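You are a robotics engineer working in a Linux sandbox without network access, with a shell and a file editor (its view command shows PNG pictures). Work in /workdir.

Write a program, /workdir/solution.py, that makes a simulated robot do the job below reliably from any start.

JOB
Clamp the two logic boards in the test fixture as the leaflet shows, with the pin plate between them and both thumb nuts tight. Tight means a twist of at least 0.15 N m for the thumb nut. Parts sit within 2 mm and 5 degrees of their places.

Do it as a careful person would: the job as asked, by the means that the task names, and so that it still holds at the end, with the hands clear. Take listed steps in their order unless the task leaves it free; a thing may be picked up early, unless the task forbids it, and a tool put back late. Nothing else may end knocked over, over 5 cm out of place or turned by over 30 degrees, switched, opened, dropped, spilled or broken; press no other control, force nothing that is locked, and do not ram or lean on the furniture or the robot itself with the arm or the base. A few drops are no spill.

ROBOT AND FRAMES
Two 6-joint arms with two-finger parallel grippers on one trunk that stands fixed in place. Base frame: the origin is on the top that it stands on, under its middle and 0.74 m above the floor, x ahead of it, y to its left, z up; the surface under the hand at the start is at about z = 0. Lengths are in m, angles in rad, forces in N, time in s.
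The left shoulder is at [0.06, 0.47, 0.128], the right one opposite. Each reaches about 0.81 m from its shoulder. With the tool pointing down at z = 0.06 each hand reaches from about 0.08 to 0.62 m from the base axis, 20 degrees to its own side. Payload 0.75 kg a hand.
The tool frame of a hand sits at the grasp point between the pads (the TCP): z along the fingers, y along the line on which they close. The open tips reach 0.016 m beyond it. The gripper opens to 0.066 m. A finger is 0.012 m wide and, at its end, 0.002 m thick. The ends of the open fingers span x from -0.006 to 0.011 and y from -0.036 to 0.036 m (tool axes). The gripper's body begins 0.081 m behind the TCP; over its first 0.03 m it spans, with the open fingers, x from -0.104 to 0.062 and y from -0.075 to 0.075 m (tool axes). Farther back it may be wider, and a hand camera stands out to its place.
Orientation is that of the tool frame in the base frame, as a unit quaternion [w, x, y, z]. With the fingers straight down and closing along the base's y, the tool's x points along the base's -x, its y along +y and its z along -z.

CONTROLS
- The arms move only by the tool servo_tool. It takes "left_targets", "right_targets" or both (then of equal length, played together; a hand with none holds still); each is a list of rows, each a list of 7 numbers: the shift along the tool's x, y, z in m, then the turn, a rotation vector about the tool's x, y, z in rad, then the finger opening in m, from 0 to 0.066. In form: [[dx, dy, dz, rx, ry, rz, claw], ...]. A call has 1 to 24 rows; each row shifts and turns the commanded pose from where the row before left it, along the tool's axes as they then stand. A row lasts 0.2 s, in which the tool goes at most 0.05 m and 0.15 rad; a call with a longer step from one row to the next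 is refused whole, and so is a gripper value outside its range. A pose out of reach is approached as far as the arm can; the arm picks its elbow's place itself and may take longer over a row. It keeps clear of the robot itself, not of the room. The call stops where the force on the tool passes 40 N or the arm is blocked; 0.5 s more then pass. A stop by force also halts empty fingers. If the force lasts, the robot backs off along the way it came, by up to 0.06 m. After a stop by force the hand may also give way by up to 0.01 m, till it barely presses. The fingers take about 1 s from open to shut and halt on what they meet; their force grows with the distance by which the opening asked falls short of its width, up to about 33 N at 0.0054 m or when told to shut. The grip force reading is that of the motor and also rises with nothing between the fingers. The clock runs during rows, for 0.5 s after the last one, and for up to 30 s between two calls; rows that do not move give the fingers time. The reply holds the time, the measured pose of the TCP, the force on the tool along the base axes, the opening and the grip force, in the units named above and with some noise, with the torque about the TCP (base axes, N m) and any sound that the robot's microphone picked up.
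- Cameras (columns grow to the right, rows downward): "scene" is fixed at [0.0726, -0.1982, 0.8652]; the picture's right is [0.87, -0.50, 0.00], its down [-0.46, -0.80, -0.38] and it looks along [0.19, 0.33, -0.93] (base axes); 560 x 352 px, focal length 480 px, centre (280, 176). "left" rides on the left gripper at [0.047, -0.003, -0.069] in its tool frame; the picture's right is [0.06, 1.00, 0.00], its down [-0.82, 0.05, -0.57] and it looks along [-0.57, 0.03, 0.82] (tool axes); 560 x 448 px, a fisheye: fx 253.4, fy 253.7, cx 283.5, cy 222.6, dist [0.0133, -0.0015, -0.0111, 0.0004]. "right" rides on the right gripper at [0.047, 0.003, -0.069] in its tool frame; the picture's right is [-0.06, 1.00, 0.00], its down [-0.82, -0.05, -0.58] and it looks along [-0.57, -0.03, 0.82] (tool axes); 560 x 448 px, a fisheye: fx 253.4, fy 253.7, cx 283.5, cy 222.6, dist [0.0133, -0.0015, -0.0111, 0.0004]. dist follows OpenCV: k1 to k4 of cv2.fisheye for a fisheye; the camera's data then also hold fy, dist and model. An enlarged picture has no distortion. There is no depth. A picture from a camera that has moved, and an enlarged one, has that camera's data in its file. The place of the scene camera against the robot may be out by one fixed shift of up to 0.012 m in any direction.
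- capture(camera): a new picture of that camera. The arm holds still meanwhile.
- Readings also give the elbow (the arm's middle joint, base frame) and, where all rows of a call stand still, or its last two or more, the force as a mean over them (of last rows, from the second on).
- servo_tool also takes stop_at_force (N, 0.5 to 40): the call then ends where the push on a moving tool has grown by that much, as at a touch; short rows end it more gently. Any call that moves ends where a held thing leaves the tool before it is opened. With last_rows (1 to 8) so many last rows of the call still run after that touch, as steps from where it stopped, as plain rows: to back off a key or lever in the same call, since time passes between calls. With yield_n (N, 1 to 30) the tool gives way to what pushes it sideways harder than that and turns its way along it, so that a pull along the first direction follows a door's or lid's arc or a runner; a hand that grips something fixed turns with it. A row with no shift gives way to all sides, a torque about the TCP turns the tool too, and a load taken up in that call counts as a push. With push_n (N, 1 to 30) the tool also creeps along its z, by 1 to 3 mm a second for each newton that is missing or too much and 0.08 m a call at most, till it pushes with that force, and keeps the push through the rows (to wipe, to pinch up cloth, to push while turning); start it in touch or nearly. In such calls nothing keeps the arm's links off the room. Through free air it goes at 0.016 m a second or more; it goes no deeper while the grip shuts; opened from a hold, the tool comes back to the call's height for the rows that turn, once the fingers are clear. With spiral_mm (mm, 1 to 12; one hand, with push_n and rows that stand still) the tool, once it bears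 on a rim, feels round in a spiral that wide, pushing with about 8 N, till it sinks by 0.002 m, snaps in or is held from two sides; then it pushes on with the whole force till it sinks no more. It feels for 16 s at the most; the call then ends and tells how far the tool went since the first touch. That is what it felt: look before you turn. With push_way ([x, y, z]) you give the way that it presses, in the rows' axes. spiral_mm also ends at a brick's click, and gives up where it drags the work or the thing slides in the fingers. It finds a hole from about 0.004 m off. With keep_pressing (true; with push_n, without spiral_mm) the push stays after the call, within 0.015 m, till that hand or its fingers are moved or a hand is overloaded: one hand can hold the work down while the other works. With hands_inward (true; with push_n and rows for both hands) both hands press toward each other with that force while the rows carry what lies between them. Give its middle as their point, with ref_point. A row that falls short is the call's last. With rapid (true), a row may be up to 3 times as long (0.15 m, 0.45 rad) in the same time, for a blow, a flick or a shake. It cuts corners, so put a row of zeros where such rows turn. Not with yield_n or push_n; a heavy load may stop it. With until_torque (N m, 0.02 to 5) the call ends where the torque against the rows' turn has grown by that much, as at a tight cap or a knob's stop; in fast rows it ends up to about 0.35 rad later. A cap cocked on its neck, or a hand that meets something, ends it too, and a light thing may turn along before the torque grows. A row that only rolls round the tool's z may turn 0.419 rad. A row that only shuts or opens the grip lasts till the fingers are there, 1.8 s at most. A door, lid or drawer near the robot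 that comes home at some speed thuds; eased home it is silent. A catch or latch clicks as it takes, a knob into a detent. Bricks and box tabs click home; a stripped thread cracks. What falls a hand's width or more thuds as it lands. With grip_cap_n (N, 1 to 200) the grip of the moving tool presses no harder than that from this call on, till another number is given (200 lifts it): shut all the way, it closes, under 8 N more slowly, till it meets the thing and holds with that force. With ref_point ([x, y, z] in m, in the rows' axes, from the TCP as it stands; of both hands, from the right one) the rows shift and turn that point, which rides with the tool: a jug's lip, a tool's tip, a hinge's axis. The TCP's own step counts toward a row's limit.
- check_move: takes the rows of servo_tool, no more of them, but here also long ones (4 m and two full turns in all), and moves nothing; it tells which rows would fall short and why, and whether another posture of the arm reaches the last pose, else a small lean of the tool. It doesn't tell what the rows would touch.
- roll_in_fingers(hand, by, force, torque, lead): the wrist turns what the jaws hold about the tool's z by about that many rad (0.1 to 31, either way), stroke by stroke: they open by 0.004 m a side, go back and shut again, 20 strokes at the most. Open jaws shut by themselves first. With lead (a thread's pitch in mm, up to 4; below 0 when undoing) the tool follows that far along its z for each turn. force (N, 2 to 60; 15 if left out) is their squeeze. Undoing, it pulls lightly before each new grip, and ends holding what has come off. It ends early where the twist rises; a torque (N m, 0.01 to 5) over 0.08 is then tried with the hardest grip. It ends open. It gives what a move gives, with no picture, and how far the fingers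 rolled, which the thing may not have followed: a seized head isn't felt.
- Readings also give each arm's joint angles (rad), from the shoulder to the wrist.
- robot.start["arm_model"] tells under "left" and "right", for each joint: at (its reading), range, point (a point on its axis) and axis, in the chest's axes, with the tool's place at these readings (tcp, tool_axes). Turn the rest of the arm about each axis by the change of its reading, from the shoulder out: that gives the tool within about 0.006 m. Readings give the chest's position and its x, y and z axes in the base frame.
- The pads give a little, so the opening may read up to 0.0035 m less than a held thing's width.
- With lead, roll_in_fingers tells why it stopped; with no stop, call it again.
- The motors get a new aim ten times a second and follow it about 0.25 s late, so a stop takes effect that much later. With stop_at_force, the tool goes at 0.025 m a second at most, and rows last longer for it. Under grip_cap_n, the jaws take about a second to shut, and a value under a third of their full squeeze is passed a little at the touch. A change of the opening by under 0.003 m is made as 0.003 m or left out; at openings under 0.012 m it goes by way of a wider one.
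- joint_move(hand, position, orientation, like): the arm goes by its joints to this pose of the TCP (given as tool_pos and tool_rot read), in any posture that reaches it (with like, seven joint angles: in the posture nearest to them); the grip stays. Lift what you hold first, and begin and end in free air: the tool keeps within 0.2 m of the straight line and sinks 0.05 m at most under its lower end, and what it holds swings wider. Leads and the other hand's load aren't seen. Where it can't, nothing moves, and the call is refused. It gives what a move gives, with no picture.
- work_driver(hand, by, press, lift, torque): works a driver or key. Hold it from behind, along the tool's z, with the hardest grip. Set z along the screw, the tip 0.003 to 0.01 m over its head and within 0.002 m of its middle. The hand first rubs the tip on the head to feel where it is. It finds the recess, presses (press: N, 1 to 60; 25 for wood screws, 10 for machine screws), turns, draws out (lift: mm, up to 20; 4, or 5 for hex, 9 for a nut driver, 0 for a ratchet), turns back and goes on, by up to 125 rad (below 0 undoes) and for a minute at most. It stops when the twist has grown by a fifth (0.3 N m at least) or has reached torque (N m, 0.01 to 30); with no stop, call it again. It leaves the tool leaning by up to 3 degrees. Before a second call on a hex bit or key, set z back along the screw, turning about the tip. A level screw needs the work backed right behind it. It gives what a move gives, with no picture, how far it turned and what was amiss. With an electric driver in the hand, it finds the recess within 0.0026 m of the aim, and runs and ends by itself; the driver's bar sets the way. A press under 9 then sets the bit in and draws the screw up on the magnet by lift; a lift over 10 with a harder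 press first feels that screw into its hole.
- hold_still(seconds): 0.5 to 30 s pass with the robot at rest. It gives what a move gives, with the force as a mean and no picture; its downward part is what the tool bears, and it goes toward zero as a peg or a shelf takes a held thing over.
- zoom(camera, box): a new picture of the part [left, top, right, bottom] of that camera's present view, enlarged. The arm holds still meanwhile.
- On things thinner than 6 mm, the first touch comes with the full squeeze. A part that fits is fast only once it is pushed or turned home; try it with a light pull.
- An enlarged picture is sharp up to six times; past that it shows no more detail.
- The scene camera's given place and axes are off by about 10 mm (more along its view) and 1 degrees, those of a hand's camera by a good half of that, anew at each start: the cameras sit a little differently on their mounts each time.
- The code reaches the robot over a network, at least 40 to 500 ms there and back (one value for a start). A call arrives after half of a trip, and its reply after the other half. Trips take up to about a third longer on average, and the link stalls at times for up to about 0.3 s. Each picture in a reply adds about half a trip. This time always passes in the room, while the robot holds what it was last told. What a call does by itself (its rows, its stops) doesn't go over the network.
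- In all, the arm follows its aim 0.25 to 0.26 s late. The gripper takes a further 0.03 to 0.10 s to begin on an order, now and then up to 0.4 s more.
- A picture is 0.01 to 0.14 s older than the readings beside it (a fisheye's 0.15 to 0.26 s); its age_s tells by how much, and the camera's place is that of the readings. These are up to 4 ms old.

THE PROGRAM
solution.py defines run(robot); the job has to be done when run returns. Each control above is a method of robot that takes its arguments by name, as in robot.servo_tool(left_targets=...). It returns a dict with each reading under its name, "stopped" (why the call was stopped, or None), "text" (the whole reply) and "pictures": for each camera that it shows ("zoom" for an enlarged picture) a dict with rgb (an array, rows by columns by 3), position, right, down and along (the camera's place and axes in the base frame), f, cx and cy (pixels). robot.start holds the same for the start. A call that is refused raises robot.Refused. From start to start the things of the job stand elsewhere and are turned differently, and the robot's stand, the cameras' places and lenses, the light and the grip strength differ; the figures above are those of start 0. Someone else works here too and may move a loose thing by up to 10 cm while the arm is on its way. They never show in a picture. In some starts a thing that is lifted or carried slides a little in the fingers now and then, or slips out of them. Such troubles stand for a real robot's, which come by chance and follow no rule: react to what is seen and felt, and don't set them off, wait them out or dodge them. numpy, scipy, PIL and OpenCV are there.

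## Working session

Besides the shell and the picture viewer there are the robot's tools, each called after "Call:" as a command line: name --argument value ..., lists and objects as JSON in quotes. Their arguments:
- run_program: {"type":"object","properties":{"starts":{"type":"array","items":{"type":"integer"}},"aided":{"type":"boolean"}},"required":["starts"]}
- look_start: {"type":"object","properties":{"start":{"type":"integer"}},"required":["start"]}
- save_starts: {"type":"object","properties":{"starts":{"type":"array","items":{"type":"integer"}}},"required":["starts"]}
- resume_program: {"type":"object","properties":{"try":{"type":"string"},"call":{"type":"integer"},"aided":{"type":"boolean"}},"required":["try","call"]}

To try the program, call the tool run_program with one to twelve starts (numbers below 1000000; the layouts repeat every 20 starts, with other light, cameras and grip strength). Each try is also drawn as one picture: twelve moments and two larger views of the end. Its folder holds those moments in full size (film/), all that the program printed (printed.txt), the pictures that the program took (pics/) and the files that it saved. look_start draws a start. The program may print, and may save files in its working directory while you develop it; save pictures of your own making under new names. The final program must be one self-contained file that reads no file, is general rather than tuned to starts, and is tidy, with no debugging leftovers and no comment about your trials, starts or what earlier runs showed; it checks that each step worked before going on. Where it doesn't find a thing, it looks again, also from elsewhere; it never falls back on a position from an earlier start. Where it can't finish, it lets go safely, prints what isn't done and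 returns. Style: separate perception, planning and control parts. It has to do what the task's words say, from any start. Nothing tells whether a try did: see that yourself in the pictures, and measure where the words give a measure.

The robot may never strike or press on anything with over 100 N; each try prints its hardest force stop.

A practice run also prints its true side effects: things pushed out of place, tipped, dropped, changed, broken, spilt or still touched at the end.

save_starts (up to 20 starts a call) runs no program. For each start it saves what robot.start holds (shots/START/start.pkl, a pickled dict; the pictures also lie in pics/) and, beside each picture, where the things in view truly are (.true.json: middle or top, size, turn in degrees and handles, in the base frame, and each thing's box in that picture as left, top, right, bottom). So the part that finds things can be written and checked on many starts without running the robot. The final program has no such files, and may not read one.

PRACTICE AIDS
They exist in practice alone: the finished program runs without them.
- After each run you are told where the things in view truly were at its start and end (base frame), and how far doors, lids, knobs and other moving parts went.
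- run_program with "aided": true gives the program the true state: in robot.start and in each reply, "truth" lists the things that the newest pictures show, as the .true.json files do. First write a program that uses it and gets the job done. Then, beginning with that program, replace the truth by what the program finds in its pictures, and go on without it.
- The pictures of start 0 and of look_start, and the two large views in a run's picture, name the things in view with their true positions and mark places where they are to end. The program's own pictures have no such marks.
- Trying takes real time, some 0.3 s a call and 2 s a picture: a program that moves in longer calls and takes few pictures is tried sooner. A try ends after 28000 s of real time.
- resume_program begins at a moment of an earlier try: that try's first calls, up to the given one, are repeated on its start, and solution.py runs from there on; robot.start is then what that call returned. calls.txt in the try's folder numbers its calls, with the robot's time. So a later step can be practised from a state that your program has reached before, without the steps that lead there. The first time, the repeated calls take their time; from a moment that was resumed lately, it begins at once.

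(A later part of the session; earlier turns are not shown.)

Call:
run_program --starts '[128003,129005,130006,131010,132012,133014,134016,135018]'

```text
start 128003: the program ran to its end; ended at 783 s after 633 calls; force stops 0; side effects: none; picture: runs/065_start128003/film.png
truly, at the start (base frame, m): green logic board middle [0.185, 0.125, 0.016], turned -104.0 degrees; pin plate middle [0.172, -0.17, 0.017], turned -69.0 degrees; blue logic board middle [0.272, -0.175, 0.016], turned -12.0 degrees; pressure bar middle [0.27, 0.145, 0.018], turned -81.0 degrees; thumb nut middle [0.31, -0.006, 0.014], turned 53.0 degrees; thumb nut middle [0.3, -0.06, 0.014], turned 90.0 degrees; test fixture leaflet middle [0.494, 0.008, 0.133], turned -84.0 degrees; test fixture middle [0.205, -0.025, 0.035], turned -90.0 degrees; grey job board middle [0.23, -0.025, 0.007], turned -90.0 degrees; pencil middle [0.553, -0.419, 0.089], turned -29.0 degrees; marker pen middle [0.583, -0.418, 0.072], turned 17.0 degrees; pen middle [0.605, -0.421, 0.075], turned -152.0 degrees; pen pot middle [0.581, -0.434, 0.049], turned -90.0 degrees; pencil middle [0.608, -0.45, 0.089], turned 150.0 degrees
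truly, at the end (base frame, m): pin plate middle [0.204, -0.027, 0.041], turned -91.0 degrees; blue logic board middle [0.204, -0.027, 0.045], turned -91.0 degrees; pressure bar middle [0.203, -0.026, 0.051], turned -91.0 degrees; thumb nut middle [0.205, 0.025, 0.063], turned -109.0 degrees; thumb nut middle [0.203, -0.079, 0.063], turned 123.0 degrees; pencil middle [0.553, -0.419, 0.089], turned -29.0 degrees; pen middle [0.556, -0.45, 0.075], turned 29.0 degrees; marker pen middle [0.583, -0.418, 0.072], turned 17.0 degrees; pen middle [0.58, -0.462, 0.075], turned 91.0 degrees; pen middle [0.605, -0.421, 0.075], turned -152.0 degrees; tissue box middle [0.55, 0.505, 0.085], turned -82.0 degrees; pencil middle [0.608, -0.45, 0.089], turned 150.0 degrees; pen pot middle [0.581, -0.434, 0.049], turned -90.0 degrees; duct tape middle [0.55, -0.56, 0.024], turned -90.0 degrees; test fixture leaflet middle [0.494, 0.008, 0.133], turned -84.0 degrees; test fixture middle [0.204, -0.027, 0.035], turned -91.0 degrees
blue logic board: it sits badly in the fingers
blue logic board: the right arm stopped in row 1 (right hand): the held thing left the tool; the commanded pose is now the measured one
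thumb nut: lost sight of the thumb nut
thumb nut: the left arm stopped in row 11 (left hand): the held thing left the tool; the commanded pose is now the measured one
Done: the boards are clamped and both thumb nuts are tight.

start 129005: the program ran to its end; ended at 770 s after 587 calls; force stops 0; side effects: none; picture: runs/065_start129005/film.png
truly, at the start (base frame, m): green logic board middle [0.185, 0.175, 0.016], turned -104.0 degrees; pin plate middle [0.172, -0.12, 0.017], turned -69.0 degrees; blue logic board middle [0.272, -0.125, 0.016], turned -12.0 degrees; pressure bar middle [0.27, 0.195, 0.018], turned -81.0 degrees; thumb nut middle [0.3, 0.06, 0.014], turned 90.0 degrees; thumb nut middle [0.316, -0.035, 0.014], turned 50.0 degrees; test fixture leaflet middle [0.504, 0.011, 0.133], turned -90.0 degrees; test fixture middle [0.205, 0.025, 0.035], turned -90.0 degrees; grey job board middle [0.23, 0.025, 0.007], turned -90.0 degrees; pencil middle [0.553, -0.369, 0.089], turned -29.0 degrees; marker pen middle [0.583, -0.368, 0.072], turned 17.0 degrees; tissue box middle [0.55, 0.555, 0.085], turned -82.0 degrees; pencil middle [0.608, -0.4, 0.089], turned 150.0 degrees
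truly, at the end (base frame, m): green logic board middle [0.205, 0.024, 0.036], turned -90.0 degrees; pin plate middle [0.204, 0.024, 0.041], turned -90.0 degrees; blue logic board middle [0.204, 0.024, 0.045], turned -90.0 degrees; pressure bar middle [0.204, 0.024, 0.051], turned -90.0 degrees; thumb nut middle [0.205, 0.076, 0.063], turned -64.0 degrees; thumb nut middle [0.204, -0.028, 0.063], turned 96.0 degrees; pencil middle [0.553, -0.369, 0.089], turned -29.0 degrees; pen middle [0.556, -0.4, 0.075], turned 29.0 degrees; marker pen middle [0.583, -0.368, 0.072], turned 17.0 degrees; pen middle [0.579, -0.413, 0.075], turned 91.0 degrees; pen middle [0.605, -0.371, 0.075], turned -152.0 degrees; pencil middle [0.608, -0.4, 0.089], turned 150.0 degrees; pen pot middle [0.581, -0.385, 0.049], turned -90.0 degrees; tissue box middle [0.55, 0.555, 0.085], turned -82.0 degrees; duct tape middle [0.55, -0.51, 0.024], turned -90.0 degrees; test fixture leaflet middle [0.504, 0.011, 0.133], turned -90.0 degrees
Done: the boards are clamped and both thumb nuts are tight.

start 130006: the program ran to its end; ended at 690 s after 558 calls; force stops 0; side effects: none; picture: runs/065_start130006/film.png
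truly, at the start (base frame, m): green logic board middle [0.185, 0.125, 0.016], turned -104.0 degrees; pin plate middle [0.172, -0.17, 0.017], turned -69.0 degrees; blue logic board middle [0.272, -0.175, 0.016], turned -12.0 degrees; pressure bar middle [0.27, 0.145, 0.018], turned -81.0 degrees; thumb nut middle [0.313, 0.024, 0.014], turned -45.0 degrees; thumb nut middle [0.3, -0.06, 0.014], turned 90.0 degrees; test fixture leaflet middle [0.495, 0.056, 0.133], turned -85.0 degrees; test fixture middle [0.205, -0.025, 0.035], turned -90.0 degrees; grey job board middle [0.23, -0.025, 0.007], turned -90.0 degrees; pencil middle [0.553, -0.419, 0.089], turned -29.0 degrees; pen pot middle [0.581, -0.435, 0.049], turned -90.0 degrees; pen middle [0.579, -0.463, 0.075], turned 91.0 degrees
truly, at the end (base frame, m): green logic board middle [0.204, -0.025, 0.036], turned -91.0 degrees; pin plate middle [0.204, -0.025, 0.041], turned -90.0 degrees; blue logic board middle [0.204, -0.025, 0.045], turned -90.0 degrees; pressure bar middle [0.204, -0.025, 0.051], turned -90.0 degrees; thumb nut middle [0.205, 0.027, 0.063], turned 87.0 degrees; thumb nut middle [0.204, -0.077, 0.063], turned 139.0 degrees; pencil middle [0.553, -0.419, 0.089], turned -29.0 degrees; pen middle [0.556, -0.45, 0.075], turned 29.0 degrees; marker pen middle [0.583, -0.418, 0.072], turned 17.0 degrees; pen middle [0.605, -0.421, 0.075], turned -152.0 degrees; pencil middle [0.608, -0.45, 0.089], turned 150.0 degrees; tissue box middle [0.55, 0.505, 0.085], turned -82.0 degrees; pen pot middle [0.581, -0.435, 0.049], turned -90.0 degrees; test fixture leaflet middle [0.495, 0.056, 0.133], turned -85.0 degrees; duct tape middle [0.55, -0.56, 0.024], turned -90.0 degrees; test fixture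 middle [0.205, -0.025, 0.035], turned -91.0 degrees
Done: the boards are clamped and both thumb nuts are tight.

start 131010: the program ran to its end; ended at 745 s after 570 calls; force stops 0; side effects: none; picture: runs/065_start131010/film.png
truly, at the start (base frame, m): green logic board middle [0.135, 0.125, 0.016], turned -104.0 degrees; pin plate middle [0.122, -0.17, 0.017], turned -69.0 degrees; blue logic board middle [0.222, -0.175, 0.016], turned -12.0 degrees; pressure bar middle [0.22, 0.145, 0.018], turned -81.0 degrees; thumb nut middle [0.25, 0.01, 0.014], turned 90.0 degrees; thumb nut middle [0.246, -0.078, 0.014], turned -125.0 degrees; test fixture leaflet middle [0.438, -0.018, 0.133], turned -86.0 degrees; grey job board middle [0.18, -0.025, 0.007], turned -90.0 degrees; test fixture middle [0.155, -0.025, 0.035], turned -90.0 degrees; marker pen middle [0.533, -0.418, 0.072], turned 17.0 degrees; pen middle [0.555, -0.421, 0.075], turned -152.0 degrees; pen pot middle [0.531, -0.435, 0.049], turned -90.0 degrees; pencil middle [0.558, -0.45, 0.089], turned 150.0 degrees; tissue box middle [0.5, 0.505, 0.085], turned -82.0 degrees
truly, at the end (base frame, m): green logic board middle [0.155, -0.025, 0.036], turned -91.0 degrees; pin plate middle [0.155, -0.025, 0.041], turned -90.0 degrees; blue logic board middle [0.155, -0.025, 0.045], turned -90.0 degrees; pressure bar middle [0.155, -0.025, 0.051], turned -91.0 degrees; thumb nut middle [0.155, 0.027, 0.063], turned -70.0 degrees; thumb nut middle [0.155, -0.077, 0.063], turned -53.0 degrees; pencil middle [0.503, -0.419, 0.089], turned -29.0 degrees; pen middle [0.506, -0.45, 0.075], turned 29.0 degrees; marker pen middle [0.533, -0.418, 0.072], turned 17.0 degrees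; pen middle [0.529, -0.463, 0.075], turned 91.0 degrees; pen middle [0.555, -0.421, 0.075], turned -152.0 degrees; tissue box middle [0.5, 0.505, 0.085], turned -82.0 degrees; pencil middle [0.558, -0.45, 0.089], turned 150.0 degrees; pen pot middle [0.531, -0.435, 0.049], turned -90.0 degrees; duct tape middle [0.5, -0.56, 0.024], turned -90.0 degrees; test fixture leaflet middle [0.438, -0.018, 0.133], turned -86.0 degrees
Done: the boards are clamped and both thumb nuts are tight.

start 132012: the program ran to its end; ended at 779 s after 593 calls; force stops 0; side effects: none; picture: runs/065_start132012/film.png
truly, at the start (base frame, m): green logic board middle [0.185, 0.125, 0.016], turned -104.0 degrees; pin plate middle [0.172, -0.17, 0.017], turned -69.0 degrees; blue logic board middle [0.272, -0.175, 0.016], turned -12.0 degrees; pressure bar middle [0.27, 0.145, 0.018], turned -81.0 degrees; thumb nut middle [0.29, 0.021, 0.014], turned -92.0 degrees; thumb nut middle [0.3, -0.06, 0.014], turned 90.0 degrees; test fixture leaflet middle [0.483, -0.113, 0.133], turned -87.0 degrees; test fixture middle [0.205, -0.025, 0.035], turned -90.0 degrees; grey job board middle [0.23, -0.025, 0.007], turned -90.0 degrees; pencil middle [0.553, -0.419, 0.089], turned -29.0 degrees; pen middle [0.556, -0.45, 0.075], turned 29.0 degrees; marker pen middle [0.583, -0.418, 0.072], turned 17.0 degrees; pen middle [0.605, -0.421, 0.075], turned -152.0 degrees; tissue box middle [0.55, 0.505, 0.085], turned -82.0 degrees
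truly, at the end (base frame, m): pin plate middle [0.205, -0.025, 0.041], turned -90.0 degrees; blue logic board middle [0.205, -0.025, 0.045], turned -90.0 degrees; pressure bar middle [0.205, -0.025, 0.051], turned -90.0 degrees; thumb nut middle [0.205, 0.027, 0.063], turned 114.0 degrees; thumb nut middle [0.205, -0.077, 0.063], turned 163.0 degrees; pencil middle [0.553, -0.419, 0.089], turned -29.0 degrees; test fixture leaflet middle [0.483, -0.113, 0.133], turned -87.0 degrees; marker pen middle [0.583, -0.418, 0.072], turned 17.0 degrees; pen middle [0.58, -0.462, 0.075], turned 91.0 degrees; tissue box middle [0.55, 0.505, 0.085], turned -82.0 degrees; pen middle [0.605, -0.421, 0.075], turned -152.0 degrees; pencil middle [0.608, -0.45, 0.089], turned 150.0 degrees; pen pot middle [0.581, -0.434, 0.049], turned -90.0 degrees; duct tape middle [0.55, -0.56, 0.024], turned -90.0 degrees; test fixture middle [0.205, -0.025, 0.035], turned -90.0 degrees; grey job board middle [0.23, -0.025, 0.007], turned -90.0 degrees
thumb nut: lost sight of the thumb nut
Done: the boards are clamped and both thumb nuts are tight.

start 133014: the program ran to its end; ended at 910 s after 599 calls; force stops 0; side effects: none; picture: runs/065_start133014/film.png
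truly, at the start (base frame, m): green logic board middle [0.285, 0.175, 0.016], turned -104.0 degrees; pin plate middle [0.272, -0.12, 0.017], turned -69.0 degrees; blue logic board middle [0.372, -0.125, 0.016], turned -12.0 degrees; pressure bar middle [0.37, 0.195, 0.018], turned -81.0 degrees; thumb nut middle [0.388, 0.051, 0.014], turned 22.0 degrees; thumb nut middle [0.4, -0.01, 0.014], turned 90.0 degrees; test fixture middle [0.305, 0.025, 0.035], turned -90.0 degrees; grey job board middle [0.33, 0.025, 0.007], turned -90.0 degrees; test fixture leaflet middle [0.6, -0.025, 0.133], turned -87.0 degrees
truly, at the end (base frame, m): pin plate middle [0.305, 0.026, 0.041], turned -90.0 degrees; blue logic board middle [0.305, 0.026, 0.045], turned -90.0 degrees; pressure bar middle [0.305, 0.026, 0.051], turned -90.0 degrees; thumb nut middle [0.305, 0.078, 0.063], turned -129.0 degrees; thumb nut middle [0.305, -0.026, 0.063], turned 114.0 degrees; pencil middle [0.653, -0.369, 0.089], turned -29.0 degrees; pen middle [0.656, -0.4, 0.075], turned 29.0 degrees; test fixture middle [0.305, 0.026, 0.035], turned -90.0 degrees; pen middle [0.679, -0.413, 0.075], turned 91.0 degrees; marker pen middle [0.683, -0.368, 0.072], turned 17.0 degrees; grey job board middle [0.33, 0.025, 0.007], turned -90.0 degrees; pen pot middle [0.681, -0.385, 0.049], turned -90.0 degrees; pen middle [0.705, -0.371, 0.075], turned -152.0 degrees; pencil middle [0.708, -0.4, 0.089], turned 150.0 degrees; duct tape middle [0.65, -0.51, 0.024], turned -90.0 degrees; tissue box middle [0.65, 0.555, 0.085], turned -82.0 degrees
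Done: the boards are clamped and both thumb nuts are tight.

start 134016: the program ran to its end; ended at 699 s after 550 calls; force stops 0; side effects: none; picture: runs/065_start134016/film.png
truly, at the start (base frame, m): green logic board middle [0.185, 0.125, 0.016], turned -104.0 degrees; pin plate middle [0.172, -0.17, 0.017], turned -69.0 degrees; blue logic board middle [0.272, -0.175, 0.016], turned -12.0 degrees; pressure bar middle [0.27, 0.145, 0.018], turned -81.0 degrees; thumb nut middle [0.3, 0.01, 0.014], turned 90.0 degrees; thumb nut middle [0.3, -0.06, 0.014], turned 90.0 degrees; test fixture leaflet middle [0.494, 0.07, 0.133], turned -87.0 degrees; grey job board middle [0.23, -0.025, 0.007], turned -90.0 degrees; test fixture middle [0.205, -0.025, 0.035], turned -90.0 degrees; marker pen middle [0.583, -0.418, 0.072], turned 17.0 degrees; pen middle [0.605, -0.421, 0.075], turned -152.0 degrees
truly, at the end (base frame, m): green logic board middle [0.205, -0.026, 0.036], turned -91.0 degrees; pin plate middle [0.205, -0.027, 0.041], turned -91.0 degrees; blue logic board middle [0.205, -0.027, 0.045], turned -91.0 degrees; pressure bar middle [0.205, -0.026, 0.051], turned -91.0 degrees; thumb nut middle [0.206, 0.026, 0.063], turned -66.0 degrees; thumb nut middle [0.204, -0.078, 0.063], turned 133.0 degrees; pencil middle [0.553, -0.419, 0.089], turned -29.0 degrees; pen middle [0.556, -0.45, 0.075], turned 29.0 degrees; marker pen middle [0.583, -0.418, 0.072], turned 17.0 degrees; pen middle [0.58, -0.462, 0.075], turned 91.0 degrees; pen middle [0.605, -0.421, 0.075], turned -152.0 degrees; tissue box middle [0.55, 0.505, 0.085], turned -82.0 degrees; pencil middle [0.608, -0.45, 0.089], turned 150.0 degrees; pen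 pot middle [0.581, -0.434, 0.049], turned -90.0 degrees; test fixture leaflet middle [0.494, 0.07, 0.133], turned -87.0 degrees; test fixture middle [0.205, -0.026, 0.035], turned -91.0 degrees
Done: the boards are clamped and both thumb nuts are tight.

start 135018: the program ran to its end; ended at 704 s after 558 calls; force stops 0; side effects: none; picture: runs/065_start135018/film.png
truly, at the start (base frame, m): green logic board middle [0.135, 0.175, 0.016], turned -104.0 degrees; pin plate middle [0.122, -0.12, 0.017], turned -69.0 degrees; blue logic board middle [0.222, -0.125, 0.016], turned -12.0 degrees; pressure bar middle [0.22, 0.195, 0.018], turned -81.0 degrees; thumb nut middle [0.262, 0.053, 0.014], turned 110.0 degrees; thumb nut middle [0.25, -0.01, 0.014], turned 90.0 degrees; test fixture leaflet middle [0.441, 0.043, 0.133], turned -96.0 degrees; grey job board middle [0.18, 0.025, 0.007], turned -90.0 degrees; test fixture middle [0.155, 0.025, 0.035], turned -90.0 degrees; pencil middle [0.503, -0.369, 0.089], turned -29.0 degrees; marker pen middle [0.533, -0.368, 0.072], turned 17.0 degrees; pen middle [0.506, -0.4, 0.075], turned 29.0 degrees; pen middle [0.555, -0.371, 0.075], turned -152.0 degrees; pen pot middle [0.531, -0.384, 0.049], turned -90.0 degrees; pencil middle [0.558, -0.4, 0.089], turned 150.0 degrees; pen middle [0.53, -0.412, 0.075], turned 91.0 degrees
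truly, at the end (base frame, m): green logic board middle [0.154, 0.025, 0.036], turned -91.0 degrees; pin plate middle [0.154, 0.024, 0.041], turned -90.0 degrees; blue logic board middle [0.154, 0.024, 0.045], turned -90.0 degrees; pressure bar middle [0.154, 0.024, 0.051], turned -91.0 degrees; thumb nut middle [0.155, 0.077, 0.063], turned -34.0 degrees; thumb nut middle [0.154, -0.027, 0.063], turned 147.0 degrees; pencil middle [0.503, -0.369, 0.089], turned -29.0 degrees; pen middle [0.506, -0.4, 0.075], turned 29.0 degrees; marker pen middle [0.533, -0.368, 0.072], turned 17.0 degrees; pen middle [0.53, -0.412, 0.075], turned 91.0 degrees; pen middle [0.555, -0.371, 0.075], turned -152.0 degrees; pencil middle [0.558, -0.4, 0.089], turned 150.0 degrees; pen pot middle [0.531, -0.384, 0.049], turned -90.0 degrees; tissue box middle [0.5, 0.555, 0.085], turned -82.0 degrees; duct tape middle [0.5, -0.51, 0.024], turned -90.0 degrees; test fixture leaflet middle [0.441, 0.043, 0.133], turned -96.0 degrees
Done: the boards are clamped and both thumb nuts are tight.
```

View /workdir/runs/065_start128003/film.png

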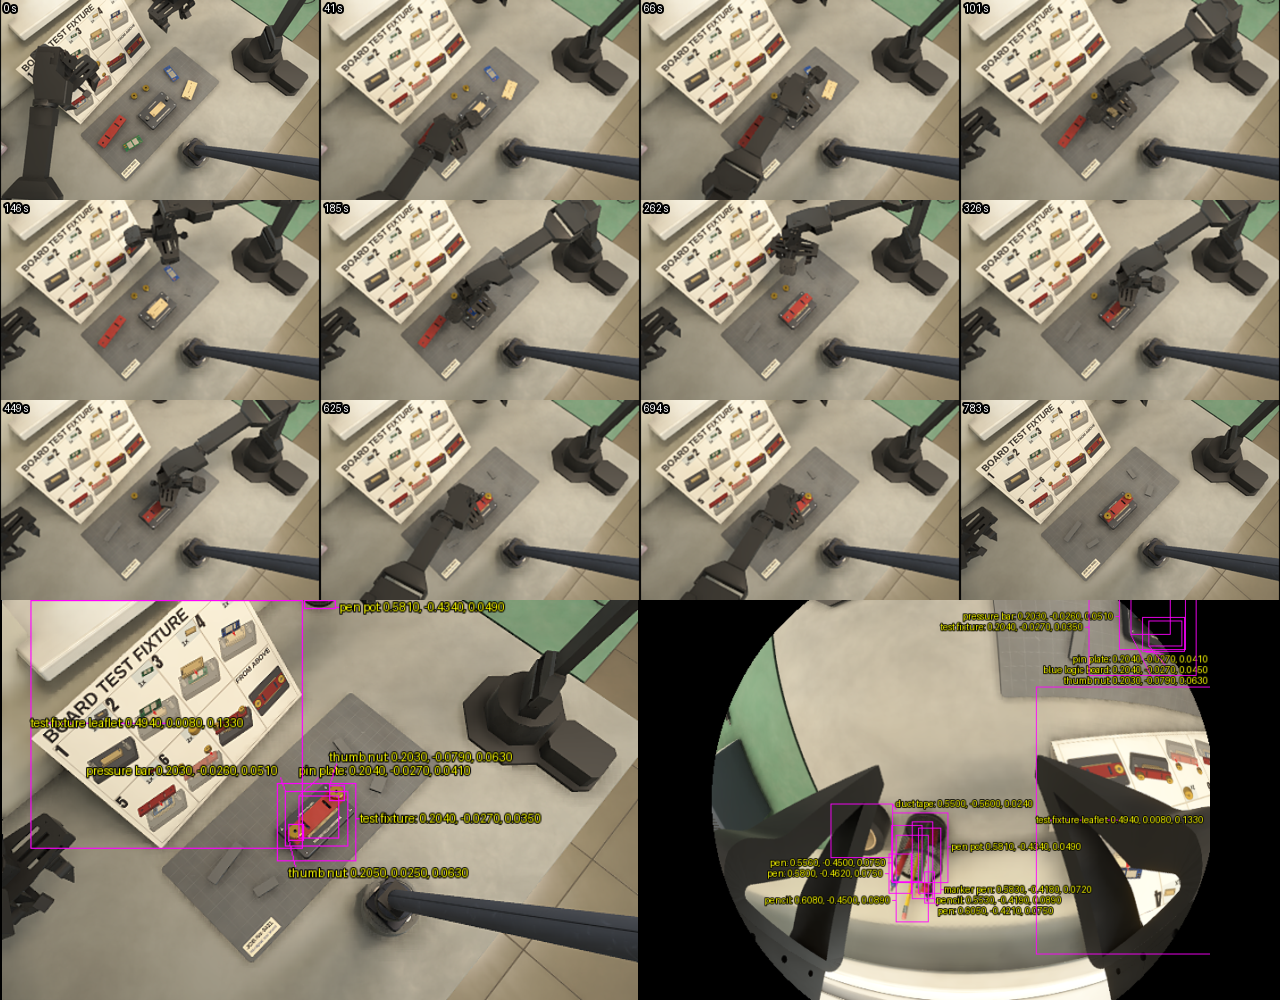

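```bash
cd /workdir; cmp solution.py runs/065_start128003/solution.py && echo "final file = tested file"; grep -l "left the tool" runs/06[45]_*/printed.txt; cat runs/06[45]_*/printed.txt | sort | uniq -c
```

```text
final file = tested file
runs/064_start120011/printed.txt
runs/064_start121013/printed.txt
runs/064_start127008/printed.txt
runs/065_start128003/printed.txt
     20 Done: the boards are clamped and both thumb nuts are tight.
      1 blue logic board: it sits badly in the fingers
      1 blue logic board: the right arm stopped in row 1 (right hand): the held thing left the tool; the commanded pose is now the measured one
      1 pressure bar: it sits badly in the fingers
      1 pressure bar: the left arm stopped in row 1 (left hand): the held thing left the tool; the commanded pose is now the measured one
      3 thumb nut: lost sight of the thumb nut
      1 thumb nut: the left arm stopped in row 1 (left hand): the held thing left the tool; the commanded pose is now the measured one
      1 thumb nut: the left arm stopped in row 11 (left hand): the held thing left the tool; the commanded pose is now the measured one
      1 thumb nut: the right arm stopped in row 7 (right hand): the held thing left the tool; the commanded pose is now the measured one
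```

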